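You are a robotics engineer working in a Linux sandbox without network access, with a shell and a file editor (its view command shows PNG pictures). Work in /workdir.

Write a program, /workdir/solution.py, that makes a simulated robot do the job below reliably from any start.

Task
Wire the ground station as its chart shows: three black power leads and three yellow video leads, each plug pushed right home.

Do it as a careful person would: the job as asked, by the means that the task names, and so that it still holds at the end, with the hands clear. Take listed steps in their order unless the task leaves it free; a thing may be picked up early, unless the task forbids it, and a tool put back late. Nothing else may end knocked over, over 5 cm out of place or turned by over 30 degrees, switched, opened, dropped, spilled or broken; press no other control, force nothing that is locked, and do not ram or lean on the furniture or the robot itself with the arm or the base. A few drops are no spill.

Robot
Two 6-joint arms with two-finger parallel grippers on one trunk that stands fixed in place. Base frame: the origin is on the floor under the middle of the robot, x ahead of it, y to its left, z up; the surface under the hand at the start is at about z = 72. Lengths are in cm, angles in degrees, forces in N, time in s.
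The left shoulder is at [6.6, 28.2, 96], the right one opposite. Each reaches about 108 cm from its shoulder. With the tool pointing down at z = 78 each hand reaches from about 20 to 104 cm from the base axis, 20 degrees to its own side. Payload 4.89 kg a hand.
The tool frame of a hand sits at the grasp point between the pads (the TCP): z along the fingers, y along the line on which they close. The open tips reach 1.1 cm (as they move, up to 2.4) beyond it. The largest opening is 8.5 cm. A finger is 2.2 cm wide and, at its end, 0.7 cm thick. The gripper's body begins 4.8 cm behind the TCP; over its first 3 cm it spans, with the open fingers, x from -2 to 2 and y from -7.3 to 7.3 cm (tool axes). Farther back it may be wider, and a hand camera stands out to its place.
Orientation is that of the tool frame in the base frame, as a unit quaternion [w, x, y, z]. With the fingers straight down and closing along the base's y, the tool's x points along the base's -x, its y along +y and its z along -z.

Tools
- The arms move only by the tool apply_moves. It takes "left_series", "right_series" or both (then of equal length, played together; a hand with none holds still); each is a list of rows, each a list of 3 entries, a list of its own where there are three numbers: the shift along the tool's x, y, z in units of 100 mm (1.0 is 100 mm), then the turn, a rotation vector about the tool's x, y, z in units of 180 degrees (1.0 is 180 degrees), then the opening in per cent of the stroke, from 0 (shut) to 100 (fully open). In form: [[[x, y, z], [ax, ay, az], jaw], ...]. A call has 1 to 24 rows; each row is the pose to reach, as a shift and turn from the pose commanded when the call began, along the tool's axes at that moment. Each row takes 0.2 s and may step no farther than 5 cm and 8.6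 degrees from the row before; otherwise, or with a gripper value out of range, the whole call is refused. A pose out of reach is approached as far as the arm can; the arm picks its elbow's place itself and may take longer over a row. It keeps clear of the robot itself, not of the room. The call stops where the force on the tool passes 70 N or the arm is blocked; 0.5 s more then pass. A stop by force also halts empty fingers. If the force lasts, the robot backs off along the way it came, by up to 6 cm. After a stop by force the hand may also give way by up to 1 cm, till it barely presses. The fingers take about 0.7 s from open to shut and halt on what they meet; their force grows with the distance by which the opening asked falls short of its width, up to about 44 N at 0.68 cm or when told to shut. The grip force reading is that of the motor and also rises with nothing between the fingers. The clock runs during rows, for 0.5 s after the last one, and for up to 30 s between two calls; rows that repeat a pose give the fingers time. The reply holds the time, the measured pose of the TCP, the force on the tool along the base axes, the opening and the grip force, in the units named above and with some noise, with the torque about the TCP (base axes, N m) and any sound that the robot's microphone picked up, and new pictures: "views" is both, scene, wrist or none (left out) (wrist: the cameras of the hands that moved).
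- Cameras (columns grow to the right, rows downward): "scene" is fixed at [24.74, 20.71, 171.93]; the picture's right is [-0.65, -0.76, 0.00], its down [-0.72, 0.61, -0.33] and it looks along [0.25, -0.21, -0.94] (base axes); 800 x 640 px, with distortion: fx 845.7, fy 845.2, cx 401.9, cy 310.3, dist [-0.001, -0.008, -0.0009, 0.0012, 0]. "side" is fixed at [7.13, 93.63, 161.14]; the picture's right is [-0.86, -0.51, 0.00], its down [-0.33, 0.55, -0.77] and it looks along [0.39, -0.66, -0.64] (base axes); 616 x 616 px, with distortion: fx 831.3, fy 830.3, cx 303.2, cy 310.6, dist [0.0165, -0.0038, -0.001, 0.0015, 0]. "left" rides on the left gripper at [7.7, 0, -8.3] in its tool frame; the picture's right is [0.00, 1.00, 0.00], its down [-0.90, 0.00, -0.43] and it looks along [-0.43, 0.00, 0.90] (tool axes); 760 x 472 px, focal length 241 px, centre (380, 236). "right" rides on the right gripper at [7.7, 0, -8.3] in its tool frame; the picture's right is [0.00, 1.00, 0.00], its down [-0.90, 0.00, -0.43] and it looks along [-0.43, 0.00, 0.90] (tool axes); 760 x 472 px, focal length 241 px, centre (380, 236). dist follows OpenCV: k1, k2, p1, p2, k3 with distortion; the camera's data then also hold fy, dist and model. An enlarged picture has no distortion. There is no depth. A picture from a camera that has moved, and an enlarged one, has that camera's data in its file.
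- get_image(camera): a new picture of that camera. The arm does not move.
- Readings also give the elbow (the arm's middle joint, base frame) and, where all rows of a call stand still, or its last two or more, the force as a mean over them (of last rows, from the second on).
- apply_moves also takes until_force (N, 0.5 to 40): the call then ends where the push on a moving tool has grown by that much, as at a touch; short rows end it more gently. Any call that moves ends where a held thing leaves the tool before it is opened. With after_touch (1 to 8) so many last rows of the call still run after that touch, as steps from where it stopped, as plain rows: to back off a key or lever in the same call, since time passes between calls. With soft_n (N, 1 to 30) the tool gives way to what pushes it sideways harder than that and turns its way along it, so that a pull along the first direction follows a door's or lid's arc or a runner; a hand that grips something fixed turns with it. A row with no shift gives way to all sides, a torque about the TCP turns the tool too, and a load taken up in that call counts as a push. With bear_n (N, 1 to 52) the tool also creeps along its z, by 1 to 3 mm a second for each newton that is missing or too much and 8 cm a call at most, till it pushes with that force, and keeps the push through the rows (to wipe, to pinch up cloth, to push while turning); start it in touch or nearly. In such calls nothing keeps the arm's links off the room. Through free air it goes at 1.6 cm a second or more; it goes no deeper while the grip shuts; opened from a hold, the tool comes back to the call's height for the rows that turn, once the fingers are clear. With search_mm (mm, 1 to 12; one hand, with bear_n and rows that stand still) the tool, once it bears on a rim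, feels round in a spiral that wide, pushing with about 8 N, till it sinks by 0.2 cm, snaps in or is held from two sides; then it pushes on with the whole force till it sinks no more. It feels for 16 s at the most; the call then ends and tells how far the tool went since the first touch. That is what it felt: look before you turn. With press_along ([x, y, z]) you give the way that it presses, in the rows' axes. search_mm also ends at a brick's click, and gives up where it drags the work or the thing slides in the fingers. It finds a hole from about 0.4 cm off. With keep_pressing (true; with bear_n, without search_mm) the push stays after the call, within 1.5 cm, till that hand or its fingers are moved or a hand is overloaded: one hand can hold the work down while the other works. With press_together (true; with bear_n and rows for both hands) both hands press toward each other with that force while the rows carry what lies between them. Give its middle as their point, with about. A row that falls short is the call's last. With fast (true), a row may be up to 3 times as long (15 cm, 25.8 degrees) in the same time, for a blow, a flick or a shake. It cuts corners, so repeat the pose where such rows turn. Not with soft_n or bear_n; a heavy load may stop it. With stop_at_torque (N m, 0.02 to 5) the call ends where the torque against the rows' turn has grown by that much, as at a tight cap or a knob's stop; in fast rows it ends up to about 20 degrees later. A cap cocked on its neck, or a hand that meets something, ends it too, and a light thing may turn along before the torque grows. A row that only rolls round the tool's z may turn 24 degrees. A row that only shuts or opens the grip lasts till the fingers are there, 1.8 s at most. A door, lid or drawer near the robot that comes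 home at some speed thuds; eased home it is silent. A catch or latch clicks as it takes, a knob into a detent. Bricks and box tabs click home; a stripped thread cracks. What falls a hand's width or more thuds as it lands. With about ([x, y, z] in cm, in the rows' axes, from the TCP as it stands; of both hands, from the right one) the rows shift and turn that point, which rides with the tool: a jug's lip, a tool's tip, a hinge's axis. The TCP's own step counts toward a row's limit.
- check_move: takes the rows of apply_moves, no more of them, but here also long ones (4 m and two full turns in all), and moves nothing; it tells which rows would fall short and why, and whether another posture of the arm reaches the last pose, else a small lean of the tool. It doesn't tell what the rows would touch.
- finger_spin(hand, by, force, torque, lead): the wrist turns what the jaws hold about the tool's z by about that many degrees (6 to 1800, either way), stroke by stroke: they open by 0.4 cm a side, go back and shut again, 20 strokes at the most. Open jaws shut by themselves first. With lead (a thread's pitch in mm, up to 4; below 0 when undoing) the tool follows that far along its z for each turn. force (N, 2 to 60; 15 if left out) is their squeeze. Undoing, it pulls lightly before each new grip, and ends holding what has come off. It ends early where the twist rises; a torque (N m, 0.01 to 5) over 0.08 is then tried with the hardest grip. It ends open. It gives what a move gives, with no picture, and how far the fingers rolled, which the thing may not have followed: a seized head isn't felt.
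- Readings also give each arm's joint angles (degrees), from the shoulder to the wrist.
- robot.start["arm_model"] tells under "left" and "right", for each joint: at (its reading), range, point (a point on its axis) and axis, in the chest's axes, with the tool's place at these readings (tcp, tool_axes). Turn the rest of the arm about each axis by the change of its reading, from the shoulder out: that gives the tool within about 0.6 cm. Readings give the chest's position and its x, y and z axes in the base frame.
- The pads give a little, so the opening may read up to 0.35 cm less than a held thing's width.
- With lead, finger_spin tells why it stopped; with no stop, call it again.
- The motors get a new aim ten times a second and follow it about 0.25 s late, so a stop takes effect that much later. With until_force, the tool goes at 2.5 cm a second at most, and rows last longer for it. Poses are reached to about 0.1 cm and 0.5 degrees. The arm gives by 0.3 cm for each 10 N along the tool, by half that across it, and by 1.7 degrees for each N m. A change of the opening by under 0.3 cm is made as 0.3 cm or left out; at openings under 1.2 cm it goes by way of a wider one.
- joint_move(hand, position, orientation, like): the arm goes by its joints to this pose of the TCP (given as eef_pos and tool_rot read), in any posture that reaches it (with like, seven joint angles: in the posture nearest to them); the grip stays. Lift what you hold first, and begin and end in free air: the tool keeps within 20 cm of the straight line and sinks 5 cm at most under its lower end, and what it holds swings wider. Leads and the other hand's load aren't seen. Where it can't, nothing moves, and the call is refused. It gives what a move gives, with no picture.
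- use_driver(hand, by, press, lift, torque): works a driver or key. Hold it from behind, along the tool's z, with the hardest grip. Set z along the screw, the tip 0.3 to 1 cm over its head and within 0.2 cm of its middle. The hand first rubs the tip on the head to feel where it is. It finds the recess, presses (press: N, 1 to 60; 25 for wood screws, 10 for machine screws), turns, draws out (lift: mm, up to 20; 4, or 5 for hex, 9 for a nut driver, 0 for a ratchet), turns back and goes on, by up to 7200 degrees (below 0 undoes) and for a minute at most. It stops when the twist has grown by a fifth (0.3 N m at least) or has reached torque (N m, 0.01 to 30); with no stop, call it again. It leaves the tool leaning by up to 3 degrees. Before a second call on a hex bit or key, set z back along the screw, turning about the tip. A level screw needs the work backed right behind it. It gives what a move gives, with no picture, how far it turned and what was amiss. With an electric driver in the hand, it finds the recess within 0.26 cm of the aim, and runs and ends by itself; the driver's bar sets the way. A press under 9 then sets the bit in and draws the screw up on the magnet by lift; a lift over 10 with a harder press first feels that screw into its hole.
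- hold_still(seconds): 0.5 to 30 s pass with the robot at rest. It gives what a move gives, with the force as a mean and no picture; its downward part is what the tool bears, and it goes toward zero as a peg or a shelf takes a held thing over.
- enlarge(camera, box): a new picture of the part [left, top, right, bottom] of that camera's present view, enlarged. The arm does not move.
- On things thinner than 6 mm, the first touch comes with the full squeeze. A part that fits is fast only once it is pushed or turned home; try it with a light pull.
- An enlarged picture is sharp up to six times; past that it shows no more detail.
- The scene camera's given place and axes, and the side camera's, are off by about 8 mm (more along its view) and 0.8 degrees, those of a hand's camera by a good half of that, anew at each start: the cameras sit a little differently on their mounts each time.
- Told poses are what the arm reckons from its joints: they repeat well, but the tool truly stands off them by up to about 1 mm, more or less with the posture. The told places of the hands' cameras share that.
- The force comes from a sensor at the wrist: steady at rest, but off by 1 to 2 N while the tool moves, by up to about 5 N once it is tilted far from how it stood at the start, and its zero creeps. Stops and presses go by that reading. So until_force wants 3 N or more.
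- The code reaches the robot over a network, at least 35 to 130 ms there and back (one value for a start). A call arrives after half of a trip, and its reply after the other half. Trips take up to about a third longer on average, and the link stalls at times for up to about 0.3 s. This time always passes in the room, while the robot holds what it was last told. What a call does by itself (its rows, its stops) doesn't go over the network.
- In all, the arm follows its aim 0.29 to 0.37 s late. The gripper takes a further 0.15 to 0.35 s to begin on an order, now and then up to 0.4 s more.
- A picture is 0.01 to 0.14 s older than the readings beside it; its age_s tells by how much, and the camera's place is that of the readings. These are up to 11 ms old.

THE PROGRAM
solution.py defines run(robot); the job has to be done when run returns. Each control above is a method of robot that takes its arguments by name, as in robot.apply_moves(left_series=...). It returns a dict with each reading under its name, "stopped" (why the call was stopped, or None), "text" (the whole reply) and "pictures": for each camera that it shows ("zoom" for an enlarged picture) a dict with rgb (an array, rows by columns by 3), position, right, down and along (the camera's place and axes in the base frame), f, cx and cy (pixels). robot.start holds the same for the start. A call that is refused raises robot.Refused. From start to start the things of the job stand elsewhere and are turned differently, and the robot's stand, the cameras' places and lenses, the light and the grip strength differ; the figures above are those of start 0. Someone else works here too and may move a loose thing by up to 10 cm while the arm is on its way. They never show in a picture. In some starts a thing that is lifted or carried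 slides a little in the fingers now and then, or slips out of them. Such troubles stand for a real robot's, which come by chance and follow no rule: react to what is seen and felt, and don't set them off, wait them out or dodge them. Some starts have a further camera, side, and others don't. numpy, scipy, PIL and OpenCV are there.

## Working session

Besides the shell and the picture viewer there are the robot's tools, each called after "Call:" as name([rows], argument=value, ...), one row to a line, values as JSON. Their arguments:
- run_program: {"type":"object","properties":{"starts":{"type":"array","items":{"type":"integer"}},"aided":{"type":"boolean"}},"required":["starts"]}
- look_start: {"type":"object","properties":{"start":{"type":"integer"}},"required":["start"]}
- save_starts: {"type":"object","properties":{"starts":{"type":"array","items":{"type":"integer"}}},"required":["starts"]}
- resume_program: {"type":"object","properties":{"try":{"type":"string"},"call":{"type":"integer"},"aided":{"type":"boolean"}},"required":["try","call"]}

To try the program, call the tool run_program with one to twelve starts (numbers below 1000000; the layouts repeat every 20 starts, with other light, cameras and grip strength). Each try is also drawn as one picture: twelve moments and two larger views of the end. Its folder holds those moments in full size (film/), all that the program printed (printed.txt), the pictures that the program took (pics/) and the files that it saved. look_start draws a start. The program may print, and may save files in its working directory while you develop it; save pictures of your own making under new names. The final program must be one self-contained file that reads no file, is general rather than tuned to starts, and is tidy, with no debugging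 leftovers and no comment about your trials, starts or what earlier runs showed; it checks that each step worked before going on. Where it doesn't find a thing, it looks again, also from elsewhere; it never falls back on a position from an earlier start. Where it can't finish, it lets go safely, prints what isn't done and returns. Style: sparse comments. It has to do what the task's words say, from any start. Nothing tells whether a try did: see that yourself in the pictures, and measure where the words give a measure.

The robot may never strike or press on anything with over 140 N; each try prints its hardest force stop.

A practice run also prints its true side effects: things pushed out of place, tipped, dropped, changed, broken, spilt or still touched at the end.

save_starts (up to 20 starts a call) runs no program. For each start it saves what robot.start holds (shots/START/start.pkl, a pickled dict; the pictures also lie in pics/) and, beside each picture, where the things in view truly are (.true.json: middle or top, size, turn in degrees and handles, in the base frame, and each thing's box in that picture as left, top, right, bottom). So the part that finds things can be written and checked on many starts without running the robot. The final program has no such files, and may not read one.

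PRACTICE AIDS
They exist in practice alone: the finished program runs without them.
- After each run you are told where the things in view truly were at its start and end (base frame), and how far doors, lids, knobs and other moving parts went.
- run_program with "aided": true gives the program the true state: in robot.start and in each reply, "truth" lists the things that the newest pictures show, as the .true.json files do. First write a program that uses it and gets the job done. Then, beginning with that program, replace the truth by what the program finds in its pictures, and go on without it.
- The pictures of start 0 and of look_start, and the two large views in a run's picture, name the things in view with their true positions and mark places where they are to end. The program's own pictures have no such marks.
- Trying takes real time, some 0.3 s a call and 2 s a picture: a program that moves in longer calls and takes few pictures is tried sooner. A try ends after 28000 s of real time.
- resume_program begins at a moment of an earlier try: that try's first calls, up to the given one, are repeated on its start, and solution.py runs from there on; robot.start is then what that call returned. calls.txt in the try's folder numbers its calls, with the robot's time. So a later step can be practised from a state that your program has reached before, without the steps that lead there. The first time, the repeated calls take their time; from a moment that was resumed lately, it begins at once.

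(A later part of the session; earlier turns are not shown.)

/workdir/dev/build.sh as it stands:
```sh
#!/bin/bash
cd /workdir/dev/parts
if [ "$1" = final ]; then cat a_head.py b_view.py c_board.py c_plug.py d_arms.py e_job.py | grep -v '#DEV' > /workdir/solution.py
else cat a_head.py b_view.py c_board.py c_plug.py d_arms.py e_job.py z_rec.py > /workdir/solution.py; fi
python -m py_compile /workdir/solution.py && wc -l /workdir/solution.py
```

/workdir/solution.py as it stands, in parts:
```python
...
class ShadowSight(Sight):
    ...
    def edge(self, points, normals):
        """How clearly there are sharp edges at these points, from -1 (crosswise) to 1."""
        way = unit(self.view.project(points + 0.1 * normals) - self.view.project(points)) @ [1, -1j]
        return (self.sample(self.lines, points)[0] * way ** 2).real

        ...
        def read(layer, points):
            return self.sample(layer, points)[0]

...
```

View /workdir/dev/m0.png

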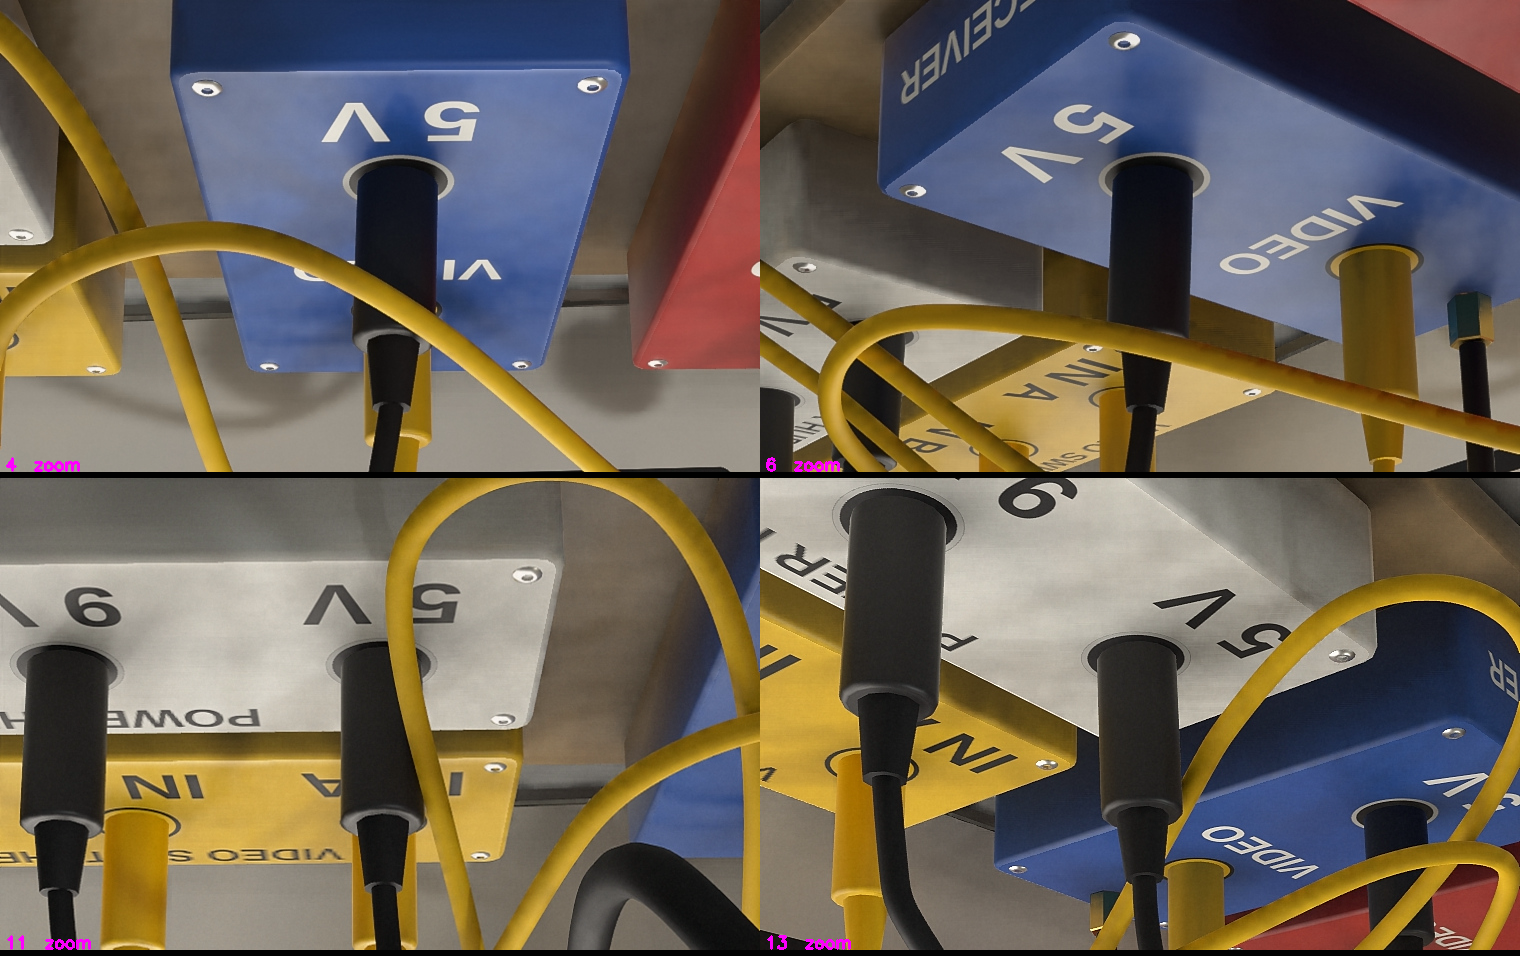

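```bash
cd /workdir; dev/build.sh final; grep -n '#\|"""' solution.py | cut -c1-160; sed -n 268,470p solution.py
```

```text
1249 /workdir/solution.py
1:"""Wires the ground station with two hands.
5:"""
19:# Board frame: origin at the hub's 9 V socket, x to the back, y to the left.
27:# The chart, back row first. Each hand seats the plug on its side; `trail` is where the slack goes.
58:    """A step did not work."""
62:    """An arm did not get to its goal."""
83:    """The tool leans off `axis` to its camera's side, which at yaw 0 faces the robot."""
96:    """A picture and the camera that took it."""
132:        """Colours at a 2-d grid of points in space, and which of them are in the picture."""
139:    """A level frame: a place and a yaw."""
165:    """Sharp edges as complex numbers at twice their normals' angle, so that light and dark sides count alike."""
173:    """Place of a map's maximum, to a fraction of a cell."""
193:    """Rough frame of the board, from the colours of its boxes."""
221:    """How much of the pattern round each place near (x, y) is a ring of a socket's size."""
243:    """Centre of a socket near its place in the frame, or None."""
254:    """Shifts and turns the frame to where the rings of all sockets agree."""
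274:    """Fits the board's frame and the hand camera's true mount to the sighted sockets."""
291:    """A plug's outline: distance along it, radius, angle round it, end, and part."""
304:# Weights of the two flanks, the two sides of the neck, the front rim, the rear rim and the pin.
311:    """Outline points and outward normals of plugs (n by 3) as seen from `eye`."""
326:    """A view made ready for finding one kind of lead."""
352:        """The step in tone across edges whose inner side is about as strong as `core`."""
358:        """How well plugs at these poses match the picture, 1 at best."""
370:        """The outline, the distance from each point to the picture's edge, and its trust."""
384:    """Knows black plugs on the table by their edges and pins, as their shadows are as dark as they are."""
398:        """How clearly there are sharp edges at these points, from -1 (crosswise) to 1."""
428:    """The middle of the body's front face, and the way the pin points."""
449:    """Fits the outline to the pictures' edges, moving the plug only in the given ways."""
470:    """The best separate plugs, out of all these body middles and directions."""
482:    """The plug that hangs near `middle`, seen from several sides."""
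511:    """Plugs that lie level, within a regular grid of places."""
538:    """Shifts and turns a lying plug to where it matches best."""
549:    """How much of the room that the fingers need is taken, to the left and right of a lying plug."""
562:    """How far a plug stands short of home, by the lit rim of its body; None if there is no plug."""
575:    """Moves the hands by poses in the base frame."""
604:        """Runs the hands through equally long lists of poses; False if that was stopped."""
627:        """Takes each hand through its list of poses, all in step; gently, so that nothing swings."""
638:        """Goes to a pose by the joints, into a posture like the one at the start."""
644:        """A slow move that ends at a touch; True if the way was free."""
656:        """Lets a pin find its hole, by light touches or a spiral, and pushes; True if it snapped in."""
682:        """An enlarged picture of the hand's camera round a point."""
692:    """Poses joined by straight lines; the yaw stays within a half turn of `middle`."""
716:    """A plug in the tool frame, fit for pushing in: at a slant to the fingers and clear of their tips."""
744:        """Places round the point before the board where plugs are taken as they hang."""
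748:        """Tool axes with the camera turned `out` degrees to the hand's own side."""
752:        """The pose that puts a plug in the hand at `shoulder`, pointing along `axis`."""
758:        """The pose that holds a plug near level, its cord hanging down from `place`.
761:        """
792:        """Lifts the hand out of the cords, stepping aside if one of them holds it back."""
818:        """Measures the board and the camera's mount, in this hand's own reckoning."""
842:        """Lying plugs, the best to pick first."""
852:                # The loops of the front row will hang over this place later.
880:        """Brings the hand that suits a lying plug over it; gives that hand and the plug as seen from there."""
897:                # Where the pictures keep disagreeing, the fingers have to tell.
903:        """Lowers the fingers to the table and shuts them; False if they land on something."""
915:        """Pulls a hemmed-in plug into the open by its cord."""
924:        """Takes a lead by one plug, just as that lies."""
935:        # Drawn out lengthwise, a lead does not lift others that lie across it.
949:        """The pose at which the lead's other plug hangs at the spot."""
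953:        """Lifts the lead clear and takes its free plug with the other hand."""
968:        """Lets this hand's plug hang from the other hand, and takes it anew."""
977:        """By how many degrees a hanging plug's pin points toward the hand."""
981:        """The grasp at which the hand leans clear of the cord that the plug hangs from."""
986:        """Looks at the hanging plug from three sides, once it has come to rest."""
1000:        """Raises a crooked plug and turns its pin away from the free hand; gives its new pose."""
1010:        """Takes the hanging plug so that it can be pushed in."""
1049:        """Follows a plug that has slid in the fingers; False if it can no longer be pushed home."""
1061:        """Where a hand waits with its plug while the other one works at its socket."""
1066:        """Pushes the held plug home, lets go of it and parks the hand."""
1074:            """Circles over the socket, clear of the aerials, so that no cord stays under the plug."""
1110:        """A standing plug's gap; as a cord may be in the way, a doubtful one is measured twice."""
1133:        """Brings the open hand to where it sees a socket and can take its plug."""
1146:        """Looks at every seated plug, and pushes in again those that have come loose."""
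1161:        """Lays a hanging lead along the table, its plugs apart."""
1168:        """Puts whatever the hands hold on the table in front of the board."""
1185:        """Does the next step for one lead, from whatever state it is in."""
def sight_sockets(view, frame, reach=0.5):
    found = {name: find_socket(view, frame, name, reach) for name in SOCKETS}
    return {name: view.project(p) for name, p in found.items() if p is not None}


def calibrate(views, sightings, frame):
    """Fits the board's frame and the hand camera's true mount to the sighted sockets."""
    def errors(v):
        board = Frame(v[:3], v[3])
        out = []
        for view, seen in zip(views, sightings):
            view.set_mount(v[4:])
            for name, pixel in seen.items():
                out.append((view.project(board.at(*SOCKETS[name])) - pixel) * 241 / view.focal[0])
        return np.concatenate(out + [v[4:7] * 0.8, v[7:] * 50])

    start = np.concatenate([frame.origin, [frame.yaw], np.zeros(6)])
    fit = least_squares(errors, start, loss="soft_l1", f_scale=0.5, x_scale="jac")
    misfit = np.median(np.abs(errors(fit.x)[:-6]))
    return Frame(fit.x[:3], fit.x[3]), fit.x[4:], misfit


def outline_table():
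    """A plug's outline: distance along it, radius, angle round it, end, and part."""
    rows = []
    for side, phi in enumerate((0.0, np.pi)):
        rows += [(s, PLUG_RADIUS, phi, 0, side) for s in np.linspace(-0.15, 0.25 - BODY, 7)]
        rows += [(-BODY - s, 0.4 - 0.12 * s, phi, 0, 2 + side) for s in (0.6, 0.8, 1.0)]
    for sign in (1, -1):
        rows += [(0.0, PLUG_RADIUS, np.arccos(sign * w), 1, 4) for w in (0.52, 0.64, 0.76)]
        rows += [(0.04 - BODY, 0.58, np.arccos(sign * 0.84), -1, 5)]
    return np.array(rows).T


ALONG, RADIUS, ROUND, END, PART = outline_table()
PART_MEAN = np.stack([(PART == k) / np.sum(PART == k) for k in range(6)], 1)
# Weights of the two flanks, the two sides of the neck, the front rim, the rear rim and the pin.
WHOLE = np.array([0.17, 0.17, 0.11, 0.11, 0.22, 0.08, 0.14])
FRONT = np.array([0.1, 0.1, 0.0, 0.0, 0.8, 0.0, 0.0])
CORE = np.array([-0.45, -0.9, -1.3, -1.7, -2.2, -3.1])


def outline(shoulder, axis, eye):
    """Outline points and outward normals of plugs (n by 3) as seen from `eye`."""
    shoulder, axis = shoulder[:, None], axis[:, None]
    centre = shoulder + ALONG[:, None] * axis
    sight = unit(eye - centre)
    facing = np.sum(axis * sight, -1, keepdims=True)
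    across = unit(np.cross(axis, sight))
    near, ahead = unit(sight - facing * axis), unit(axis - facing * sight)
    cos, sin = np.cos(ROUND)[:, None], (np.sin(ROUND) * END)[:, None]
    points = centre + RADIUS[:, None] * (cos * across - sin * np.sign(facing) * near)
    normals = cos * across * np.where(END[:, None] == 0, 1, np.abs(facing) + 0.05) + sin * ahead
    ray = unit(points - eye)
    return points, unit(normals - ray * np.sum(normals * ray, -1, keepdims=True))


class Sight:
    """A view made ready for finding one kind of lead."""

    def __init__(self, view, kind):
        self.view = view
        image = blur(view.rgb.astype(np.float32), 0.6 + view.focal[0] / 1500)
        red, green, blue = np.moveaxis(image, -1, 0)
        top = image.max(-1)
        if kind == "video":
            yellow = np.minimum(red, 1.2 * green) - blue
            glare = np.clip((green - 236) / 15, 0, 1) * np.clip((np.minimum(red, green) - blue - 12) / 20, 0, 1)
            self.level = np.maximum(yellow, 140 * glare)
            self.tone = self.level / (top + 12) / 0.25
            self.fill = np.clip((self.tone - 0.6) * 1.6, 0, 1)
            self.strong = 2.0
        else:
            self.level = -top
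            self.tone = -np.log(top + 8) / 0.5
            self.fill = np.clip((0.72 - top / np.percentile(top, 90)) * 5, 0, 1)
            self.strong = -np.log(0.25 * np.percentile(top, 90) + 8) / 0.5

    def sample(self, layer, points):
        uv = self.view.project(points)
        values = ndimage.map_coordinates(layer, [uv[..., 1], uv[..., 0]], order=1, mode="nearest")
        return values, self.view.inside(uv)

    def contrast(self, points, normals, gap, core=-np.inf):
        """The step in tone across edges whose inner side is about as strong as `core`."""
        inner, seen = self.sample(self.tone, points - gap * normals)
        outer = self.sample(self.tone, points + gap * normals)[0]
        return np.tanh(inner - outer) * seen * np.clip(1.6 + 1.4 * (inner - core), 0, 1)

    def score(self, shoulder, axis, gap=0.13, weight=WHOLE):
        """How well plugs at these poses match the picture, 1 at best."""
        shoulder, axis = np.broadcast_arrays(np.atleast_2d(shoulder), np.atleast_2d(axis))
        line = shoulder[:, None] + CORE[:, None] * axis[:, None]
        fill, seen = self.sample(self.fill, line)
        core = np.median(self.sample(self.tone, line)[0], -1, keepdims=True)
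        parts = self.contrast(*outline(shoulder, axis, self.view.place), gap, np.minimum(core, self.strong)) @ PART_MEAN
        places = shoulder[:, None] + np.array([[0.45], [0.7]]) * axis[:, None]
        pin = np.tanh(core - self.sample(self.tone, places)[0])
        parts = np.hstack([parts, pin.max(-1, keepdims=True)])
        return np.exp(np.log(0.1 + 0.9 * np.maximum(parts, 0)) @ weight) * (fill * seen).mean(-1)

    def edges(self, plug, reach):
        """The outline, the distance from each point to the picture's edge, and its trust."""
        points, normals = (a[0] for a in outline(plug.shoulder[None], plug.axis[None], self.view.place))
        steps = np.linspace(-1, 1, 41) * (reach + 0.04)
        line = points[:, None] + steps[:, None] * normals[:, None]
        drop, ratio = (-ndimage.gaussian_filter1d(self.sample(layer, line)[0], 1.5, order=1, mode="nearest")
                       for layer in (self.level, self.tone))
        best = np.argmax(ratio * np.exp(-0.5 * (steps / reach) ** 2), 1)
        near = np.maximum(drop, 0) ** 4 * (np.abs(np.arange(41) - best[:, None]) <= 5) + 1e-12
        shift = near @ steps / near.sum(1)
        trust = np.maximum(self.contrast(points + shift[:, None] * normals, normals, 0.09), 0)
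        return points, normals, shift, trust


class ShadowSight(Sight):
    """Knows black plugs on the table by their edges and pins, as their shadows are as dark as they are."""

    def __init__(self, view):
        super().__init__(view, "power")
        scale = view.focal[0] * view.axes[2, 2] / (TABLE_Z + PLUG_RADIUS - view.place[2])
        top = view.rgb.max(-1)
        self.light = blur(np.log(top + 12.0), max(0.7, 0.03 * scale))
        self.lines = line_field(self.light, 0.2 * scale, 0.07 * scale, 0.6 / scale)
        self.bright = cv2.dilate(self.light, disc(0.15 * scale))
        self.dark = np.clip(np.percentile(self.light, 90) - cv2.erode(self.light, disc(0.15 * scale)), 0, 1.2)
        shine = cv2.morphologyEx(top, cv2.MORPH_TOPHAT, disc(view.focal[0] / 115))
        self.glint = np.tanh(cv2.dilate(blur(shine / 40.0, 0.7), disc(view.focal[0] / 140)))

    def edge(self, points, normals):
        """How clearly there are sharp edges at these points, from -1 (crosswise) to 1."""
        way = unit(self.view.project(points + 0.1 * normals) - self.view.project(points)) @ [1, -1j]
        return (self.sample(self.lines, points)[0] * way ** 2).real

    def score(self, shoulder, axis):
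        across = unit(np.cross(axis, self.view.place - shoulder))[:, None]

        def at(along, aside=0.0):
            along, aside = (v.reshape(-1, 1) for v in np.meshgrid(along, aside))
            return shoulder[:, None] + along * axis[:, None] + aside * across

        def read(layer, points):
            return self.sample(layer, points)[0]

        points, normals = outline(shoulder, axis, self.view.place)
        edges = self.edge(points, normals)
        step = np.tanh(2 * (read(self.light, points + 0.13 * normals) - read(self.light, points - 0.13 * normals)))
        body = read(self.light, at(np.linspace(-0.45, -2.2, 5), [-0.35, 0, 0.35])).reshape(-1, 3, 5)
        pin = read(self.bright, at([0.3, 0.55, 0.75])).min(1)
        return (edges @ PART_MEAN @ [0.27, 0.27, 0.0, 0.0, 0.37, 0.5]
                + 0.18 * step @ PART_MEAN[:, 4]
                + 0.3 * self.edge(at([0.25, 0.45, 0.65], [-0.26, 0.26]), across).mean(1)
                + 0.26 * self.edge(at([PIN["power"]]), axis[:, None])[:, 0]
                + 0.4 * np.tanh(1.2 * (pin - np.median(body, (1, 2))))
                + 0.3 * read(self.glint, at([0.45, 0.7])).max(1)
                + 0.34 * read(self.dark, at([-4.0, -4.4])).min(1)
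                - 0.2 * np.tanh(4 * body.std(2).mean(1)) - 1.0)


class Plug:
    """The middle of the body's front face, and the way the pin points."""

    def __init__(self, shoulder, axis, score=0.0):
        self.shoulder, self.axis, self.score = np.array(shoulder, float), unit(axis), score
        self.middle = self.at(-BODY / 2)

    def at(self, along):
        return self.shoulder + along * self.axis

    def overlaps(self, other):
        along = np.linspace(-0.3, -BODY, 5)[:, None]
        return np.linalg.norm(self.at(along)[:, None] - other.at(along), axis=-1).min() < 0.75

    def carried(self, pose):
        return Plug(pose[0] + pose[1] @ self.shoulder, pose[1] @ self.axis, self.score)

    def within(self, pose):
        return Plug(pose[1].T @ (self.shoulder - pose[0]), pose[1].T @ self.axis, self.score)


def refine(plug, sights, shifts, swings, weight=WHOLE, reaches=(0.25, 0.18, 0.12, 0.08)):
    """Fits the outline to the pictures' edges, moving the plug only in the given ways."""
    shifts, swings = (np.reshape(v, (-1, 3)) for v in (shifts, swings))
    for reach in reaches:
        rows, gaps, trusts = [], [], []
        for sight in sights:
            points, normals, shift, trust = sight.edges(plug, reach)
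            lever = (points - plug.shoulder) @ plug.axis
            rows.append(np.hstack([normals @ shifts.T, normals @ swings.T * lever[:, None]]))
            gaps.append(shift)
            trusts.append(trust * (PART_MEAN @ weight[:-1] > 0))
        rows, gaps, trusts = np.vstack(rows), np.hstack(gaps), np.hstack(trusts)
        step = np.zeros(rows.shape[1])
        for spread in (1.0, 0.5, 0.25, 0.15):
            w = trusts / (1 + ((rows @ step - gaps) / (spread * reach)) ** 2)
            step = np.linalg.solve((rows.T * w) @ rows + 0.05 * np.eye(len(step)), (rows.T * w) @ gaps)
        plug = Plug(plug.shoulder + step[:len(shifts)] @ shifts, plug.axis + step[len(shifts):] @ swings)
    plug.score = float(np.mean([s.score(plug.shoulder, plug.axis, weight=weight)[0] for s in sights]))
    return plug


def best_matches(sights, middles, axes, count, apart):
    """The best separate plugs, out of all these body middles and directions."""
```

```bash
cd /workdir/dev; python - <<'E'
import re
drop=['A picture and the camera that took it.','A level frame: a place and a yaw.','A view made ready for finding one kind of lead.',
'The best separate plugs, out of all these body middles and directions.','Shifts and turns a lying plug to where it matches best.',
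'An enlarged picture of the hand\'s camera round a point.','Goes to a pose by the joints, into a posture like the one at the start.',
'Lying plugs, the best to pick first.','Takes a lead by one plug, just as that lies.','Lifts the lead clear and takes its free plug with the other hand.',
'Takes the hanging plug so that it can be pushed in.','Pushes the held plug home, lets go of it and parks the hand.',
'Puts whatever the hands hold on the table in front of the board.','Rough frame of the board, from the colours of its boxes.',
'Centre of a socket near its place in the frame, or None.','The plug that hangs near `middle`, seen from several sides.',
'Looks at the hanging plug from three sides, once it has come to rest.','Plugs that lie level, within a regular grid of places.']
for f in ('a_head','b_view','c_board','c_plug','d_arms','e_job'):
    s=open(f'parts/{f}.py').read()
    for d in drop:
        s=re.sub(r'(class \w+:\n) +"""'+re.escape(d)+'"""\n\n',r'\1',s)
        s=re.sub(r' +"""'+re.escape(d)+'"""\n','',s)
    s=s.replace('self.edge(','self.sharpness(').replace('def edge(self','def sharpness(self')
    open(f'parts/{f}.py','w').write(s)
E
cd ..; dev/build.sh final; awk 'length>120' solution.py; grep -c '"""' solution.py; grep -n 'DEV\|dev(\|note(\|open(\|truth' solution.py; cp solution.py dev/final_v1.py; cp -r dev/parts dev/parts_v6; tail -42 solution.py
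```

```text
1228 /workdir/solution.py
52
        else:
            first, second = lead.first, OTHER[lead.first]
            start = self.socket(first, lead) + self.board.axes @ [lead.trail, 0, 13]
            self.side_by_side()
            self.arms.move({first: [self.holding(first, start, 12)], second: [self.aside(second, lead)]}, 16)
            self.seat(first, lead)

    def wired(self, lead):
        return lead.left in self.seated and lead.right in self.seated

    def attempt(self, step, *arguments):
        try:
            step(*arguments)
            return True
        except Trouble as trouble:
            print(f"{step.__name__}: {trouble}")
            self.arms.wait(1.0)
            return False

    def wire(self, lead):
        troubles = 0
        while not self.wired(lead) and troubles < 8:
            troubles += not self.attempt(self.advance, lead)
        self.attempt(self.lay_down) or self.attempt(self.lay_down)

    def wire_all(self):
        turns = Counter()
        while todo := [lead for lead in WIRING if not self.wired(lead) and turns[lead] < 3]:
            turns[todo[0]] += 1
            self.wire(todo[0])
            if self.arms.sounds.pop("pop", 0):
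                self.attempt(self.recheck)
                self.attempt(self.lay_down)


def run(robot):
    job = Job(robot)
    if job.attempt(job.find_board) or job.attempt(job.find_board):
        job.wire_all()
    for lead in WIRING:
        if not job.wired(lead):
            print(f"Not done: the {lead.kind} lead from {lead.left} to {lead.right}.")
```

Call:
run_program(starts=[201,203,204,208,209,212,214,216,231,237,226,235])

```text
start 201: the program ran to its end; ended at 1204 s after 518 calls; force stops 0; side effects: none; picture: runs/027_start201/film.png
truly, at the start (base frame, cm): power lead middle [38.8, 16.6, 72.2]; power plug middle [40.5, 6.4, 72.6], turned 19.0 degrees; power plug middle [43.7, 7.5, 72.6], turned 19.0 degrees; power lead middle [55.3, 25.9, 72.3]; power plug middle [53.1, 15.7, 72.6], turned -48.0 degrees; power plug middle [56.8, 15.5, 72.6], turned 164.0 degrees; power lead middle [57.0, 12.6, 72.3]; power plug middle [52.7, 3.1, 72.6], turned -174.0 degrees; power plug middle [56.0, 2.2, 72.6], turned -114.0 degrees; video lead middle [40.0, -21.3, 72.3]; video plug middle [39.9, -10.6, 72.6], turned -42.0 degrees; video plug middle [43.3, -11.1, 72.6], turned -155.0 degrees; video lead middle [48.8, -13.5, 72.3]; video plug middle [44.8, -3.6, 72.6], turned -21.0 degrees; video plug middle [48.1, -2.9, 72.6], turned -133.0 degrees; video lead middle [59.0, -15.7, 72.2]
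truly, at the end (base frame, cm): power lead middle [71.1, -12.1, 82.1]; power plug middle [65.4, -5.3, 76.8], turned -58.0 degrees; power plug middle [65.9, -20.0, 76.8], turned 122.0 degrees; power lead middle [71.2, 9.5, 80.8]; power plug middle [65.6, 12.5, 76.8], turned -76.0 degrees; power plug middle [65.4, 4.3, 76.8], turned 136.0 degrees; power lead middle [69.7, 10.4, 81.5]; power plug middle [65.6, 20.5, 76.8], turned -75.0 degrees; power plug middle [65.4, -0.5, 76.8], turned 136.0 degrees; video lead middle [73.4, -12.6, 82.8]; video plug middle [65.8, -14.0, 76.6], turned -125.0 degrees; video plug middle [71.7, -5.3, 76.6], turned 67.0 degrees; video lead middle [66.1, 7.1, 78.3]; video plug middle [70.6, 12.5, 76.6], turned 72.0 degrees; video plug middle [71.7, 4.3, 76.6], turned -93.0 degrees; video lead middle [68.8, 9.4, 80.0]

start 203: the program ran to its end; ended at 1190 s after 515 calls; force stops 0; side effects: none; picture: runs/027_start203/film.png
truly, at the start (base frame, cm): power lead middle [33.2, 12.1, 72.4]; power plug middle [31.0, 1.9, 72.6], turned 1.0 degrees; power plug middle [34.7, 1.6, 72.6], turned 162.0 degrees; power lead middle [33.1, 4.7, 72.3]; power plug middle [35.3, -5.4, 72.6], turned -150.0 degrees; power plug middle [38.4, -4.2, 72.6], turned -9.0 degrees; power lead middle [48.5, 6.5, 72.3]; power plug middle [46.0, -3.6, 72.6], turned -91.0 degrees; power plug middle [49.4, -3.8, 72.6], turned -97.0 degrees; video lead middle [34.5, -28.6, 72.3]; video plug middle [31.7, -18.4, 72.6], turned -28.0 degrees; video plug middle [35.0, -18.0, 72.6], turned -140.0 degrees; video lead middle [40.0, -25.8, 72.3]; video plug middle [38.3, -15.3, 72.6], turned -30.0 degrees; video plug middle [41.7, -15.3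, 72.6], turned -151.0 degrees; video lead middle [44.1, -32.9, 72.3]
truly, at the end (base frame, cm): power lead middle [60.9, -23.3, 82.0]; power plug middle [55.5, -15.3, 76.9], turned -129.0 degrees; power plug middle [55.8, -30.0, 76.8], turned 71.0 degrees; power lead middle [59.9, 0.5, 81.0]; power plug middle [55.6, 10.5, 76.8], turned -69.0 degrees; power plug middle [55.5, -10.5, 76.8], turned 128.0 degrees; power lead middle [53.7, -2.5, 86.3]; power plug middle [55.4, -5.7, 76.8], turned 89.0 degrees; power plug middle [55.6, 2.5, 76.8], turned -69.0 degrees; video lead middle [55.7, -2.7, 79.2]; video plug middle [60.6, 2.5, 76.6], turned 84.0 degrees; video plug middle [61.7, -5.7, 76.6], turned -101.0 degrees; video lead middle [57.2, -0.3, 80.0]; video plug middle [60.6, 10.5, 76.6], turned 94.0 degrees; video plug middle [61.7, -10.5, 76.6], turned -111.0 degrees; video lead middle [55.0, -16.6, 79.0]

start 204: the program ran to its end; ended at 1151 s after 502 calls; force stops 0; side effects: none; picture: runs/027_start204/film.png
truly, at the start (base frame, cm): power lead middle [37.2, 27.6, 72.4]; power plug middle [31.5, 18.8, 72.6], turned -21.0 degrees; power plug middle [34.8, 17.6, 72.6], turned -17.0 degrees; power lead middle [38.5, 21.1, 72.3]; power plug middle [38.5, 10.6, 72.6], turned -44.0 degrees; power plug middle [41.9, 11.3, 72.6], turned -92.0 degrees; power lead middle [48.1, 17.3, 72.3]; power plug middle [45.5, 7.2, 72.6], turned -92.0 degrees; power plug middle [48.9, 7.0, 72.6], turned -97.0 degrees; video lead middle [32.6, -3.8, 72.3]; video plug middle [30.8, 6.6, 72.6], turned -72.0 degrees; video plug middle [34.2, 6.7, 72.6], turned -172.0 degrees; video lead middle [38.0, -10.8, 72.4]; video plug middle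 [39.2, -0.4, 72.6], turned 178.0 degrees; video plug middle [42.6, -1.8, 72.7], turned -2.0 degrees; video lead middle [48.1, -11.7, 72.3]
truly, at the end (base frame, cm): power lead middle [55.4, -7.6, 86.3]; power plug middle [55.8, -15.0, 76.8], turned 110.0 degrees; power plug middle [55.4, -0.3, 76.8], turned -86.0 degrees; power lead middle [52.2, 15.0, 82.7]; power plug middle [55.4, 4.5, 76.8], turned 81.0 degrees; power plug middle [55.6, 25.5, 76.8], turned -65.0 degrees; power lead middle [54.9, 12.6, 86.7]; power plug middle [55.4, 9.3, 76.8], turned 97.0 degrees; power plug middle [55.6, 17.5, 76.8], turned -72.0 degrees; video lead middle [66.7, 12.8, 79.5]; video plug middle [61.7, 9.3, 76.6], turned -116.0 degrees; video plug middle [60.6, 17.5, 76.6], turned 55.0 degrees; video lead middle [65.2, 14.5, 80.5]; video plug middle [60.6, 25.5, 76.6], turned -133.0 degrees; video plug middle [61.7, 4.5, 76.6], turned 63.0 degrees; video lead middle [54.5, -1.6, 79.5]

start 208: the program ran to its end; ended at 1138 s after 506 calls; force stops 0; side effects: none; picture: runs/027_start208/film.png
truly, at the start (base frame, cm): power lead middle [49.3, 26.2, 72.3]; power plug middle [45.8, 16.4, 72.6], turned -97.0 degrees; power plug middle [49.1, 15.8, 72.6], turned -103.0 degrees; power lead middle [55.9, 17.5, 72.3]; power plug middle [52.2, 7.8, 72.6], turned -98.0 degrees; power plug middle [55.6, 7.1, 72.6], turned -104.0 degrees; power lead middle [63.6, 17.4, 72.3]; power plug middle [61.6, 7.2, 72.6], turned -88.0 degrees; power plug middle [65.0, 7.1, 72.6], turned -94.0 degrees; video lead middle [51.1, -14.2, 72.3]; video plug middle [46.0, -4.5, 72.6], turned -157.0 degrees; video plug middle [49.4, -4.1, 72.6], turned -160.0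 degrees; video lead middle [56.0, -11.0, 72.3]; video plug middle [54.0, -0.6, 72.6], turned -4.0 degrees; video plug middle [57.3, -0.4, 72.6], turned -159.0 degrees; video lead middle [63.9, -12.2, 72.2]
truly, at the end (base frame, cm): power lead middle [74.7, 15.3, 81.4]; power plug middle [70.6, 25.5, 76.8], turned -68.0 degrees; power plug middle [70.4, 4.5, 76.8], turned 127.0 degrees; power lead middle [75.8, -7.0, 82.4]; power plug middle [70.4, -0.3, 76.8], turned -67.0 degrees; power plug middle [70.8, -15.0, 76.8], turned 131.0 degrees; power lead middle [68.1, 12.6, 86.1]; power plug middle [70.4, 9.3, 76.8], turned 87.0 degrees; power plug middle [70.6, 17.5, 76.8], turned -68.0 degrees; video lead middle [71.1, 12.1, 78.7]; video plug middle [75.6, 17.5, 76.6], turned 87.0 degrees; video plug middle [76.7, 9.3, 76.6], turned -101.0 degrees; video lead middle [73.3, 14.5, 80.6]; video plug middle [75.6, 25.5, 76.6], turned 86.0 degrees; video plug middle [76.7, 4.5, 76.6], turned -106.0 degrees; video lead middle [69.9, -1.6, 79.9]

start 209: the program ran to its end; ended at 1124 s after 510 calls; force stops 0; side effects: none; picture: runs/027_start209/film.png
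truly, at the start (base frame, cm): power lead middle [36.7, 15.2, 72.3]; power plug middle [34.9, 4.9, 72.6], turned -87.0 degrees; power plug middle [38.3, 4.9, 72.6], turned -93.0 degrees; power lead middle [46.4, 13.8, 72.3]; power plug middle [42.6, 4.2, 72.6], turned -99.0 degrees; power plug middle [45.9, 3.4, 72.6], turned -105.0 degrees; power lead middle [54.0, 14.2, 72.3]; power plug middle [52.4, 3.9, 72.6], turned -136.0 degrees; power plug middle [55.8, 4.0, 72.6], turned -2.0 degrees; video lead middle [39.6, -21.9, 72.3]; video plug middle [35.5, -12.1, 72.6], turned -58.0 degrees; video plug middle [38.8, -11.3, 72.6], turned -128.0 degrees; video lead middle [42.0, -13.2, 72.2]; video plug middle [39.7, -2.7, 72.6], turned -15.0 degrees; video plug middle [43.0, -3.0, 72.6], turned -168.0 degrees; video lead middle [54.1, -19.0, 72.2]
truly, at the end (base frame, cm): power lead middle [59.0, 9.9, 84.9]; power plug middle [60.4, -0.5, 76.8], turned 103.0 degrees; power plug middle [60.6, 20.5, 76.8], turned -86.0 degrees; power lead middle [59.6, -12.6, 86.1]; power plug middle [60.8, -20.0, 76.8], turned 98.0 degrees; power plug middle [60.4, -5.3, 76.8], turned -79.0 degrees; power lead middle [59.6, 7.5, 86.6]; power plug middle [60.4, 4.3, 76.8], turned 93.0 degrees; power plug middle [60.6, 12.5, 76.8], turned -71.0 degrees; video lead middle [71.5, 7.6, 82.8]; video plug middle [65.6, 12.5, 76.6], turned 35.0 degrees; video plug middle [66.7, 4.3, 76.6], turned -53.0 degrees; video lead middle [63.2, -8.8, 86.7]; video plug middle [66.7, -5.3, 76.6], turned 68.0 degrees; video plug middle [60.8, -14.0, 76.6], turned -76.0 degrees; video lead middle [62.0, 10.3, 78.9]

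start 212: the program ran to its end; ended at 1215 s after 522 calls; force stops 0; side effects: none; picture: runs/027_start212/film.png
truly, at the start (base frame, cm): power lead middle [36.9, 25.6, 72.0]; power plug middle [40.9, 16.0, 72.6], turned 32.0 degrees; power plug middle [43.8, 17.8, 72.6], turned 32.0 degrees; power lead middle [46.4, 19.8, 72.2]; power plug middle [45.3, 9.2, 72.6], turned -141.0 degrees; power plug middle [48.6, 10.0, 72.6], turned -102.0 degrees; power lead middle [59.2, 26.9, 72.2]; power plug middle [54.9, 18.2, 72.6], turned -175.0 degrees; power plug middle [57.7, 16.4, 72.6], turned -41.0 degrees; video lead middle [43.3, -14.9, 72.3]; video plug middle [39.8, -4.8, 72.6], turned -24.0 degrees; video plug middle [43.2, -4.3, 72.6], turned -136.0 degrees; video lead middle [50.4, -1.2, 72.3]; video plug middle [53.3, 9.0, 72.6], turned -59.0 degrees; video plug middle [56.4, 7.5, 72.6], turned -171.0 degrees; video lead middle [55.8, -16.6, 72.3]
truly, at the end (base frame, cm): power lead middle [71.0, -6.9, 82.4]; power plug middle [65.4, -0.3, 76.8], turned -57.0 degrees; power plug middle [65.8, -15.0, 76.8], turned 119.0 degrees; power lead middle [66.8, 15.2, 85.3]; power plug middle [65.4, 4.5, 76.8], turned 128.0 degrees; power plug middle [65.6, 25.5, 76.8], turned -112.0 degrees; power lead middle [60.7, 12.9, 84.2]; power plug middle [65.4, 9.3, 76.8], turned 90.0 degrees; power plug middle [65.5, 17.5, 76.9], turned -43.0 degrees; video lead middle [66.2, 12.3, 79.8]; video plug middle [70.6, 17.5, 76.6], turned 78.0 degrees; video plug middle [71.7, 9.3, 76.6], turned -95.0 degrees; video lead middle [67.2, 14.7, 80.3]; video plug middle [70.6, 25.5, 76.6], turned 89.0 degrees; video plug middle [71.7, 4.5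, 76.6], turned -112.0 degrees; video lead middle [64.9, -1.6, 79.0]

start 214: the program ran to its end; ended at 1208 s after 531 calls; force stops 0; side effects: none; picture: runs/027_start214/film.png
truly, at the start (base frame, cm): power lead middle [41.5, 12.9, 72.3]; power plug middle [42.6, 2.6, 72.6], turned -90.0 degrees; power plug middle [45.8, 3.5, 72.6], turned -64.0 degrees; power lead middle [47.8, 2.6, 72.5]; power plug middle [47.5, -7.6, 72.6], turned -173.0 degrees; power plug middle [50.8, -7.3, 72.6], turned -170.0 degrees; power lead middle [53.2, 2.7, 72.3]; power plug middle [56.0, -7.4, 72.6], turned -72.0 degrees; power plug middle [59.1, -5.9, 72.6], turned -51.0 degrees; video lead middle [40.2, -32.3, 72.4]; video plug middle [42.0, -21.3, 72.6], turned 164.0 degrees; video plug middle [46.4, -23.8, 72.6], turned 151.0 degrees; video lead middle [45.3, -24.9, 72.3]; video plug middle [44.2, -14.8, 72.6], turned 173.0 degrees; video plug middle [47.7, -14.1, 72.6], turned -26.0 degrees; video lead middle [59.1, -25.5, 72.2]
truly, at the end (base frame, cm): power lead middle [70.9, -22.1, 82.3]; power plug middle [65.5, -15.3, 76.9], turned -74.0 degrees; power plug middle [65.8, -30.0, 76.8], turned 132.0 degrees; power lead middle [61.7, -0.1, 81.7]; power plug middle [65.4, -10.5, 76.8], turned 74.0 degrees; power plug middle [65.6, 10.5, 76.8], turned -60.0 degrees; power lead middle [65.2, -2.4, 86.7]; power plug middle [65.4, -5.7, 76.8], turned 97.0 degrees; power plug middle [65.6, 2.5, 76.8], turned -75.0 degrees; video lead middle [72.9, 0.2, 85.2]; video plug middle [70.6, 10.5, 76.6], turned 69.0 degrees; video plug middle [71.7, -10.5, 76.6], turned -88.0 degrees; video lead middle [72.2, -0.9, 85.4]; video plug middle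 [70.6, 2.5, 76.6], turned 87.0 degrees; video plug middle [71.7, -5.7, 76.6], turned -99.0 degrees; video lead middle [65.0, -16.6, 79.0]

start 216: the program ran to its end; ended at 1164 s after 518 calls; force stops 0; side effects: none; picture: runs/027_start216/film.png
truly, at the start (base frame, cm): power lead middle [35.8, 21.3, 72.3]; power plug middle [31.5, 11.8, 72.6], turned -102.0 degrees; power plug middle [34.8, 10.9, 72.6], turned -108.0 degrees; power lead middle [40.9, 13.1, 72.3]; power plug middle [37.9, 3.2, 72.6], turned -94.0 degrees; power plug middle [41.3, 2.7, 72.6], turned -100.0 degrees; power lead middle [48.2, 7.2, 72.3]; power plug middle [47.2, -3.2, 72.6], turned -83.0 degrees; power plug middle [50.6, -3.0, 72.6], turned -89.0 degrees; video lead middle [39.0, -27.9, 72.3]; video plug middle [32.1, -19.8, 72.6], turned 9.0 degrees; video plug middle [35.0, -18.1, 72.6], turned -138.0 degrees; video lead middle [35.5, -15.4, 72.7]; video plug middle [38.2, -5.3, 72.6], turned 169.0 degrees; video plug middle [41.2, -6.7, 72.6], turned 172.0 degrees; video lead middle [49.2, -23.4, 72.2]
truly, at the end (base frame, cm): power lead middle [54.1, 5.0, 84.9]; power plug middle [55.4, -5.5, 76.8], turned 98.0 degrees; power plug middle [55.7, 15.5, 76.8], turned -81.0 degrees; power lead middle [55.5, -17.6, 86.3]; power plug middle [55.8, -25.0, 76.8], turned 109.0 degrees; power plug middle [55.4, -10.3, 76.8], turned -86.0 degrees; power lead middle [52.4, 2.7, 85.7]; power plug middle [55.4, -0.7, 76.8], turned 92.0 degrees; power plug middle [55.6, 7.5, 76.8], turned -72.0 degrees; video lead middle [59.3, 4.7, 84.5]; video plug middle [60.6, 15.5, 76.6], turned 81.0 degrees; video plug middle [61.7, -5.5, 76.6], turned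 -99.0 degrees; video lead middle [56.3, 2.8, 78.0]; video plug middle [60.6, 7.5, 76.6], turned 110.0 degrees; video plug middle [61.7, -0.7, 76.6], turned -122.0 degrees; video lead middle [55.3, -11.5, 80.2]

start 231: the program ran to its end; ended at 1134 s after 508 calls; force stops 0; side effects: none; picture: runs/027_start231/film.png
truly, at the start (base frame, cm): power lead middle [32.7, 21.5, 72.3]; power plug middle [30.4, 11.3, 72.6], turned -90.0 degrees; power plug middle [33.8, 11.2, 72.6], turned -96.0 degrees; power lead middle [40.0, 13.9, 72.4]; power plug middle [35.3, 4.6, 72.6], turned 168.0 degrees; power plug middle [38.5, 3.7, 72.6], turned 156.0 degrees; power lead middle [43.1, 12.9, 72.3]; power plug middle [44.3, 2.6, 72.6], turned 11.0 degrees; power plug middle [47.4, 3.4, 72.6], turned 12.0 degrees; video lead middle [28.2, -22.0, 72.2]; video plug middle [31.7, -12.0, 72.6], turned 152.0 degrees; video plug middle [34.7, -13.6, 72.6], turned 149.0 degrees; video lead middle [35.2, -14.9, 72.3]; video plug middle [34.1, -4.3, 72.6], turned -98.0 degrees; video plug middle [37.5, -4.5, 72.6], turned -95.0 degrees; video lead middle [49.6, -23.5, 72.2]
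truly, at the end (base frame, cm): power lead middle [55.2, -12.6, 86.3]; power plug middle [55.8, -20.0, 76.8], turned 108.0 degrees; power plug middle [55.4, -5.3, 76.8], turned -85.0 degrees; power lead middle [58.5, 9.2, 84.0]; power plug middle [55.4, -0.5, 76.8], turned -115.0 degrees; power plug middle [55.6, 20.5, 76.8], turned 50.0 degrees; power lead middle [59.8, 6.9, 84.5]; power plug middle [55.4, 4.3, 76.8], turned 98.0 degrees; power plug middle [55.6, 12.5, 76.8], turned -78.0 degrees; video lead middle [57.5, -8.2, 86.3]; video plug middle [61.7, -5.3, 76.6], turned 73.0 degrees; video plug middle [55.8, -14.0, 76.6], turned -90.0 degrees; video lead middle [62.8, 9.7, 84.8]; video plug middle [60.6, 20.5, 76.6], turned 76.0 degrees; video plug middle [61.7, -0.5, 76.6], turned -107.0 degrees; video lead middle [56.9, 6.5, 81.2]

start 237: the program ran to its end; ended at 1221 s after 546 calls; force stops 0; side effects: none; picture: runs/027_start237/film.png
truly, at the start (base frame, cm): power lead middle [41.3, 35.8, 72.3]; power plug middle [41.8, 25.4, 72.6], turned -75.0 degrees; power plug middle [45.1, 26.1, 72.6], turned -81.0 degrees; power lead middle [47.5, 35.2, 72.3]; power plug middle [49.3, 24.9, 72.6], turned -81.0 degrees; power plug middle [52.5, 26.1, 72.6], turned -73.0 degrees; power lead middle [58.6, 27.3, 72.2]; power plug middle [55.0, 17.7, 72.6], turned -52.0 degrees; power plug middle [58.3, 16.8, 72.6], turned -69.0 degrees; video lead middle [47.5, 2.8, 72.3]; video plug middle [42.7, 12.2, 72.6], turned -11.0 degrees; video plug middle [46.0, 13.3, 72.6], turned 0.0 degrees; video lead middle [54.8, -3.5, 72.3]; video plug middle [47.7, 4.3, 72.6], turned 133.0 degrees; video plug middle [50.6, 6.2, 72.6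], turned -6.0 degrees; video lead middle [59.0, -4.5, 72.7]
truly, at the end (base frame, cm): power lead middle [69.4, 20.3, 83.0]; power plug middle [65.6, 30.5, 76.8], turned -65.0 degrees; power plug middle [65.4, 9.5, 76.8], turned 126.0 degrees; power lead middle [70.8, -2.0, 82.4]; power plug middle [65.4, 4.7, 76.8], turned -74.0 degrees; power plug middle [65.8, -10.0, 76.8], turned 130.0 degrees; power lead middle [63.2, 17.5, 86.0]; power plug middle [65.4, 14.3, 76.8], turned 88.0 degrees; power plug middle [65.6, 22.5, 76.8], turned -60.0 degrees; video lead middle [75.9, 18.6, 84.5]; video plug middle [70.6, 22.5, 76.6], turned 66.0 degrees; video plug middle [71.7, 14.3, 76.6], turned -85.0 degrees; video lead middle [67.9, 2.7, 82.9]; video plug middle [71.7, 4.7, 76.6], turned 74.0 degrees; video plug middle [65.8, -4.0, 76.6], turned -97.0 degrees; video lead middle [67.4, 20.0, 78.9]
advance: the fingers did not close on one plug

start 226: the program ran to its end; ended at 1178 s after 522 calls; force stops 0; side effects: none; picture: runs/027_start226/film.png
truly, at the start (base frame, cm): power lead middle [40.6, 30.1, 72.3]; power plug middle [36.9, 20.4, 72.6], turned 169.0 degrees; power plug middle [40.2, 19.7, 72.6], turned 170.0 degrees; power lead middle [43.8, 33.5, 72.3]; power plug middle [44.7, 23.1, 72.6], turned 156.0 degrees; power plug middle [48.0, 23.9, 72.6], turned -159.0 degrees; power lead middle [54.5, 30.6, 72.2]; power plug middle [52.1, 20.9, 72.6], turned -113.0 degrees; power plug middle [55.4, 20.0, 72.6], turned -21.0 degrees; video lead middle [45.7, 0.6, 72.4]; video plug middle [44.3, 11.4, 72.6], turned -1.0 degrees; video plug middle [47.7, 10.7, 72.6], turned 0.0 degrees; video lead middle [45.1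, -6.6, 72.2]; video plug middle [42.9, 3.6, 72.6], turned -171.0 degrees; video plug middle [45.8, 4.1, 72.6], turned -169.0 degrees; video lead middle [52.7, -13.4, 72.3]
truly, at the end (base frame, cm): power lead middle [64.7, 20.4, 81.4]; power plug middle [60.7, 30.5, 76.8], turned -58.0 degrees; power plug middle [60.4, 9.5, 76.8], turned 116.0 degrees; power lead middle [60.5, -2.4, 86.2]; power plug middle [60.4, 4.7, 76.8], turned 61.0 degrees; power plug middle [60.8, -10.0, 76.8], turned -91.0 degrees; power lead middle [55.8, 16.9, 81.8]; power plug middle [60.4, 14.3, 76.8], turned 94.0 degrees; power plug middle [60.6, 22.5, 76.8], turned -61.0 degrees; video lead middle [60.7, 17.2, 79.3]; video plug middle [65.6, 22.5, 76.6], turned 78.0 degrees; video plug middle [66.7, 14.3, 76.6], turned -105.0 degrees; video lead middle [68.4, -2.6, 82.5]; video plug middle [60.8, -4.0, 76.6], turned -106.0 degrees; video plug middle [66.7, 4.7, 76.6], turned 49.0 degrees; video lead middle [62.3, 19.7, 80.2]

start 235: the program ran to its end; ended at 1216 s after 547 calls; force stops 0; side effects: none; picture: runs/027_start235/film.png
truly, at the start (base frame, cm): power lead middle [39.5, 15.2, 72.3]; power plug middle [41.0, 4.8, 72.6], turned 7.0 degrees; power plug middle [42.3, 5.6, 72.6], turned -61.0 degrees; power lead middle [54.3, 24.4, 72.3]; power plug middle [49.9, 15.0, 72.6], turned -131.0 degrees; power plug middle [53.2, 14.0, 72.6], turned -91.0 degrees; power lead middle [47.6, 11.1, 72.3]; power plug middle [50.5, 1.2, 72.6], turned -145.0 degrees; power plug middle [53.6, 2.5, 72.6], turned -27.0 degrees; video lead middle [38.2, -18.4, 72.2]; video plug middle [41.2, -8.2, 72.6], turned 154.0 degrees; video plug middle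 [44.2, -9.7, 72.6], turned 155.0 degrees; video lead middle [50.6, -17.1, 72.3]; video plug middle [48.8, -6.6, 72.6], turned -34.0 degrees; video plug middle [52.2, -6.6, 72.6], turned -146.0 degrees; video lead middle [58.7, -23.3, 72.3]
truly, at the end (base frame, cm): power lead middle [61.1, -12.5, 79.8]; power plug middle [65.8, -20.0, 76.8], turned 76.0 degrees; power plug middle [65.4, -5.3, 76.8], turned -60.0 degrees; power lead middle [63.8, 9.9, 84.7]; power plug middle [65.4, -0.5, 76.8], turned 104.0 degrees; power plug middle [65.6, 20.5, 76.8], turned -80.0 degrees; power lead middle [71.1, 9.3, 81.0]; power plug middle [65.6, 12.5, 76.8], turned -67.0 degrees; power plug middle [65.4, 4.3, 76.8], turned 131.0 degrees; video lead middle [67.6, 9.7, 79.7]; video plug middle [70.6, 20.5, 76.6], turned 116.0 degrees; video plug middle [71.7, -0.5, 76.6], turned -129.0 degrees; video lead middle [66.4, 7.1, 79.1]; video plug middle [70.6, 12.5, 76.6], turned 101.0 degrees; video plug middle [71.7, 4.3, 76.6], turned -118.0 degrees; video lead middle [65.0, -6.6, 79.1]
advance: the fingers did not close on one plug
advance: the fingers did not close on one plug
```

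```bash
cd /workdir; cmp solution.py runs/027_start235/solution.py && echo same; ls runs/027_start201 runs/027_start201/film; ls runs/027_start201/pics | tail -8; ls runs/027_start201/pics | wc -l; tail -12 runs/027_start201/calls.txt; cat runs/027*/printed.txt; python -c "
import cv2,glob;print(cv2.imread(sorted(glob.glob('runs/027_start201/film/*'))[-1]).shape)"
```

```text
same
runs/027_start201:
calls.txt
film
film.png
pics
printed.txt
solution.py

runs/027_start201/film:
00_0s.png
01_40s.png
02_88s.png
03_134s.png
04_203s.png
05_292s.png
06_369s.png
07_527s.png
08_731s.png
09_902s.png
10_1064s.png
11_1204s.png
544_zoom.json
544_zoom.png
553_zoom.json
553_zoom.png
560_zoom.json
560_zoom.png
570_zoom.json
570_zoom.png
226
507 1180.5 s apply_moves
508 1181.6 s apply_moves
509 1182.8 s apply_moves
510 1184.1 s apply_moves
511 1186.0 s apply_moves
512 1187.0 s apply_moves
513 1189.2 s apply_moves
514 1190.3 s apply_moves
515 1190.4 s enlarge
516 1196.2 s apply_moves
517 1198.8 s apply_moves
518 1204.2 s apply_moves
advance: the fingers did not close on one plug
advance: the fingers did not close on one plug
advance: the fingers did not close on one plug
(400, 640, 3)
```

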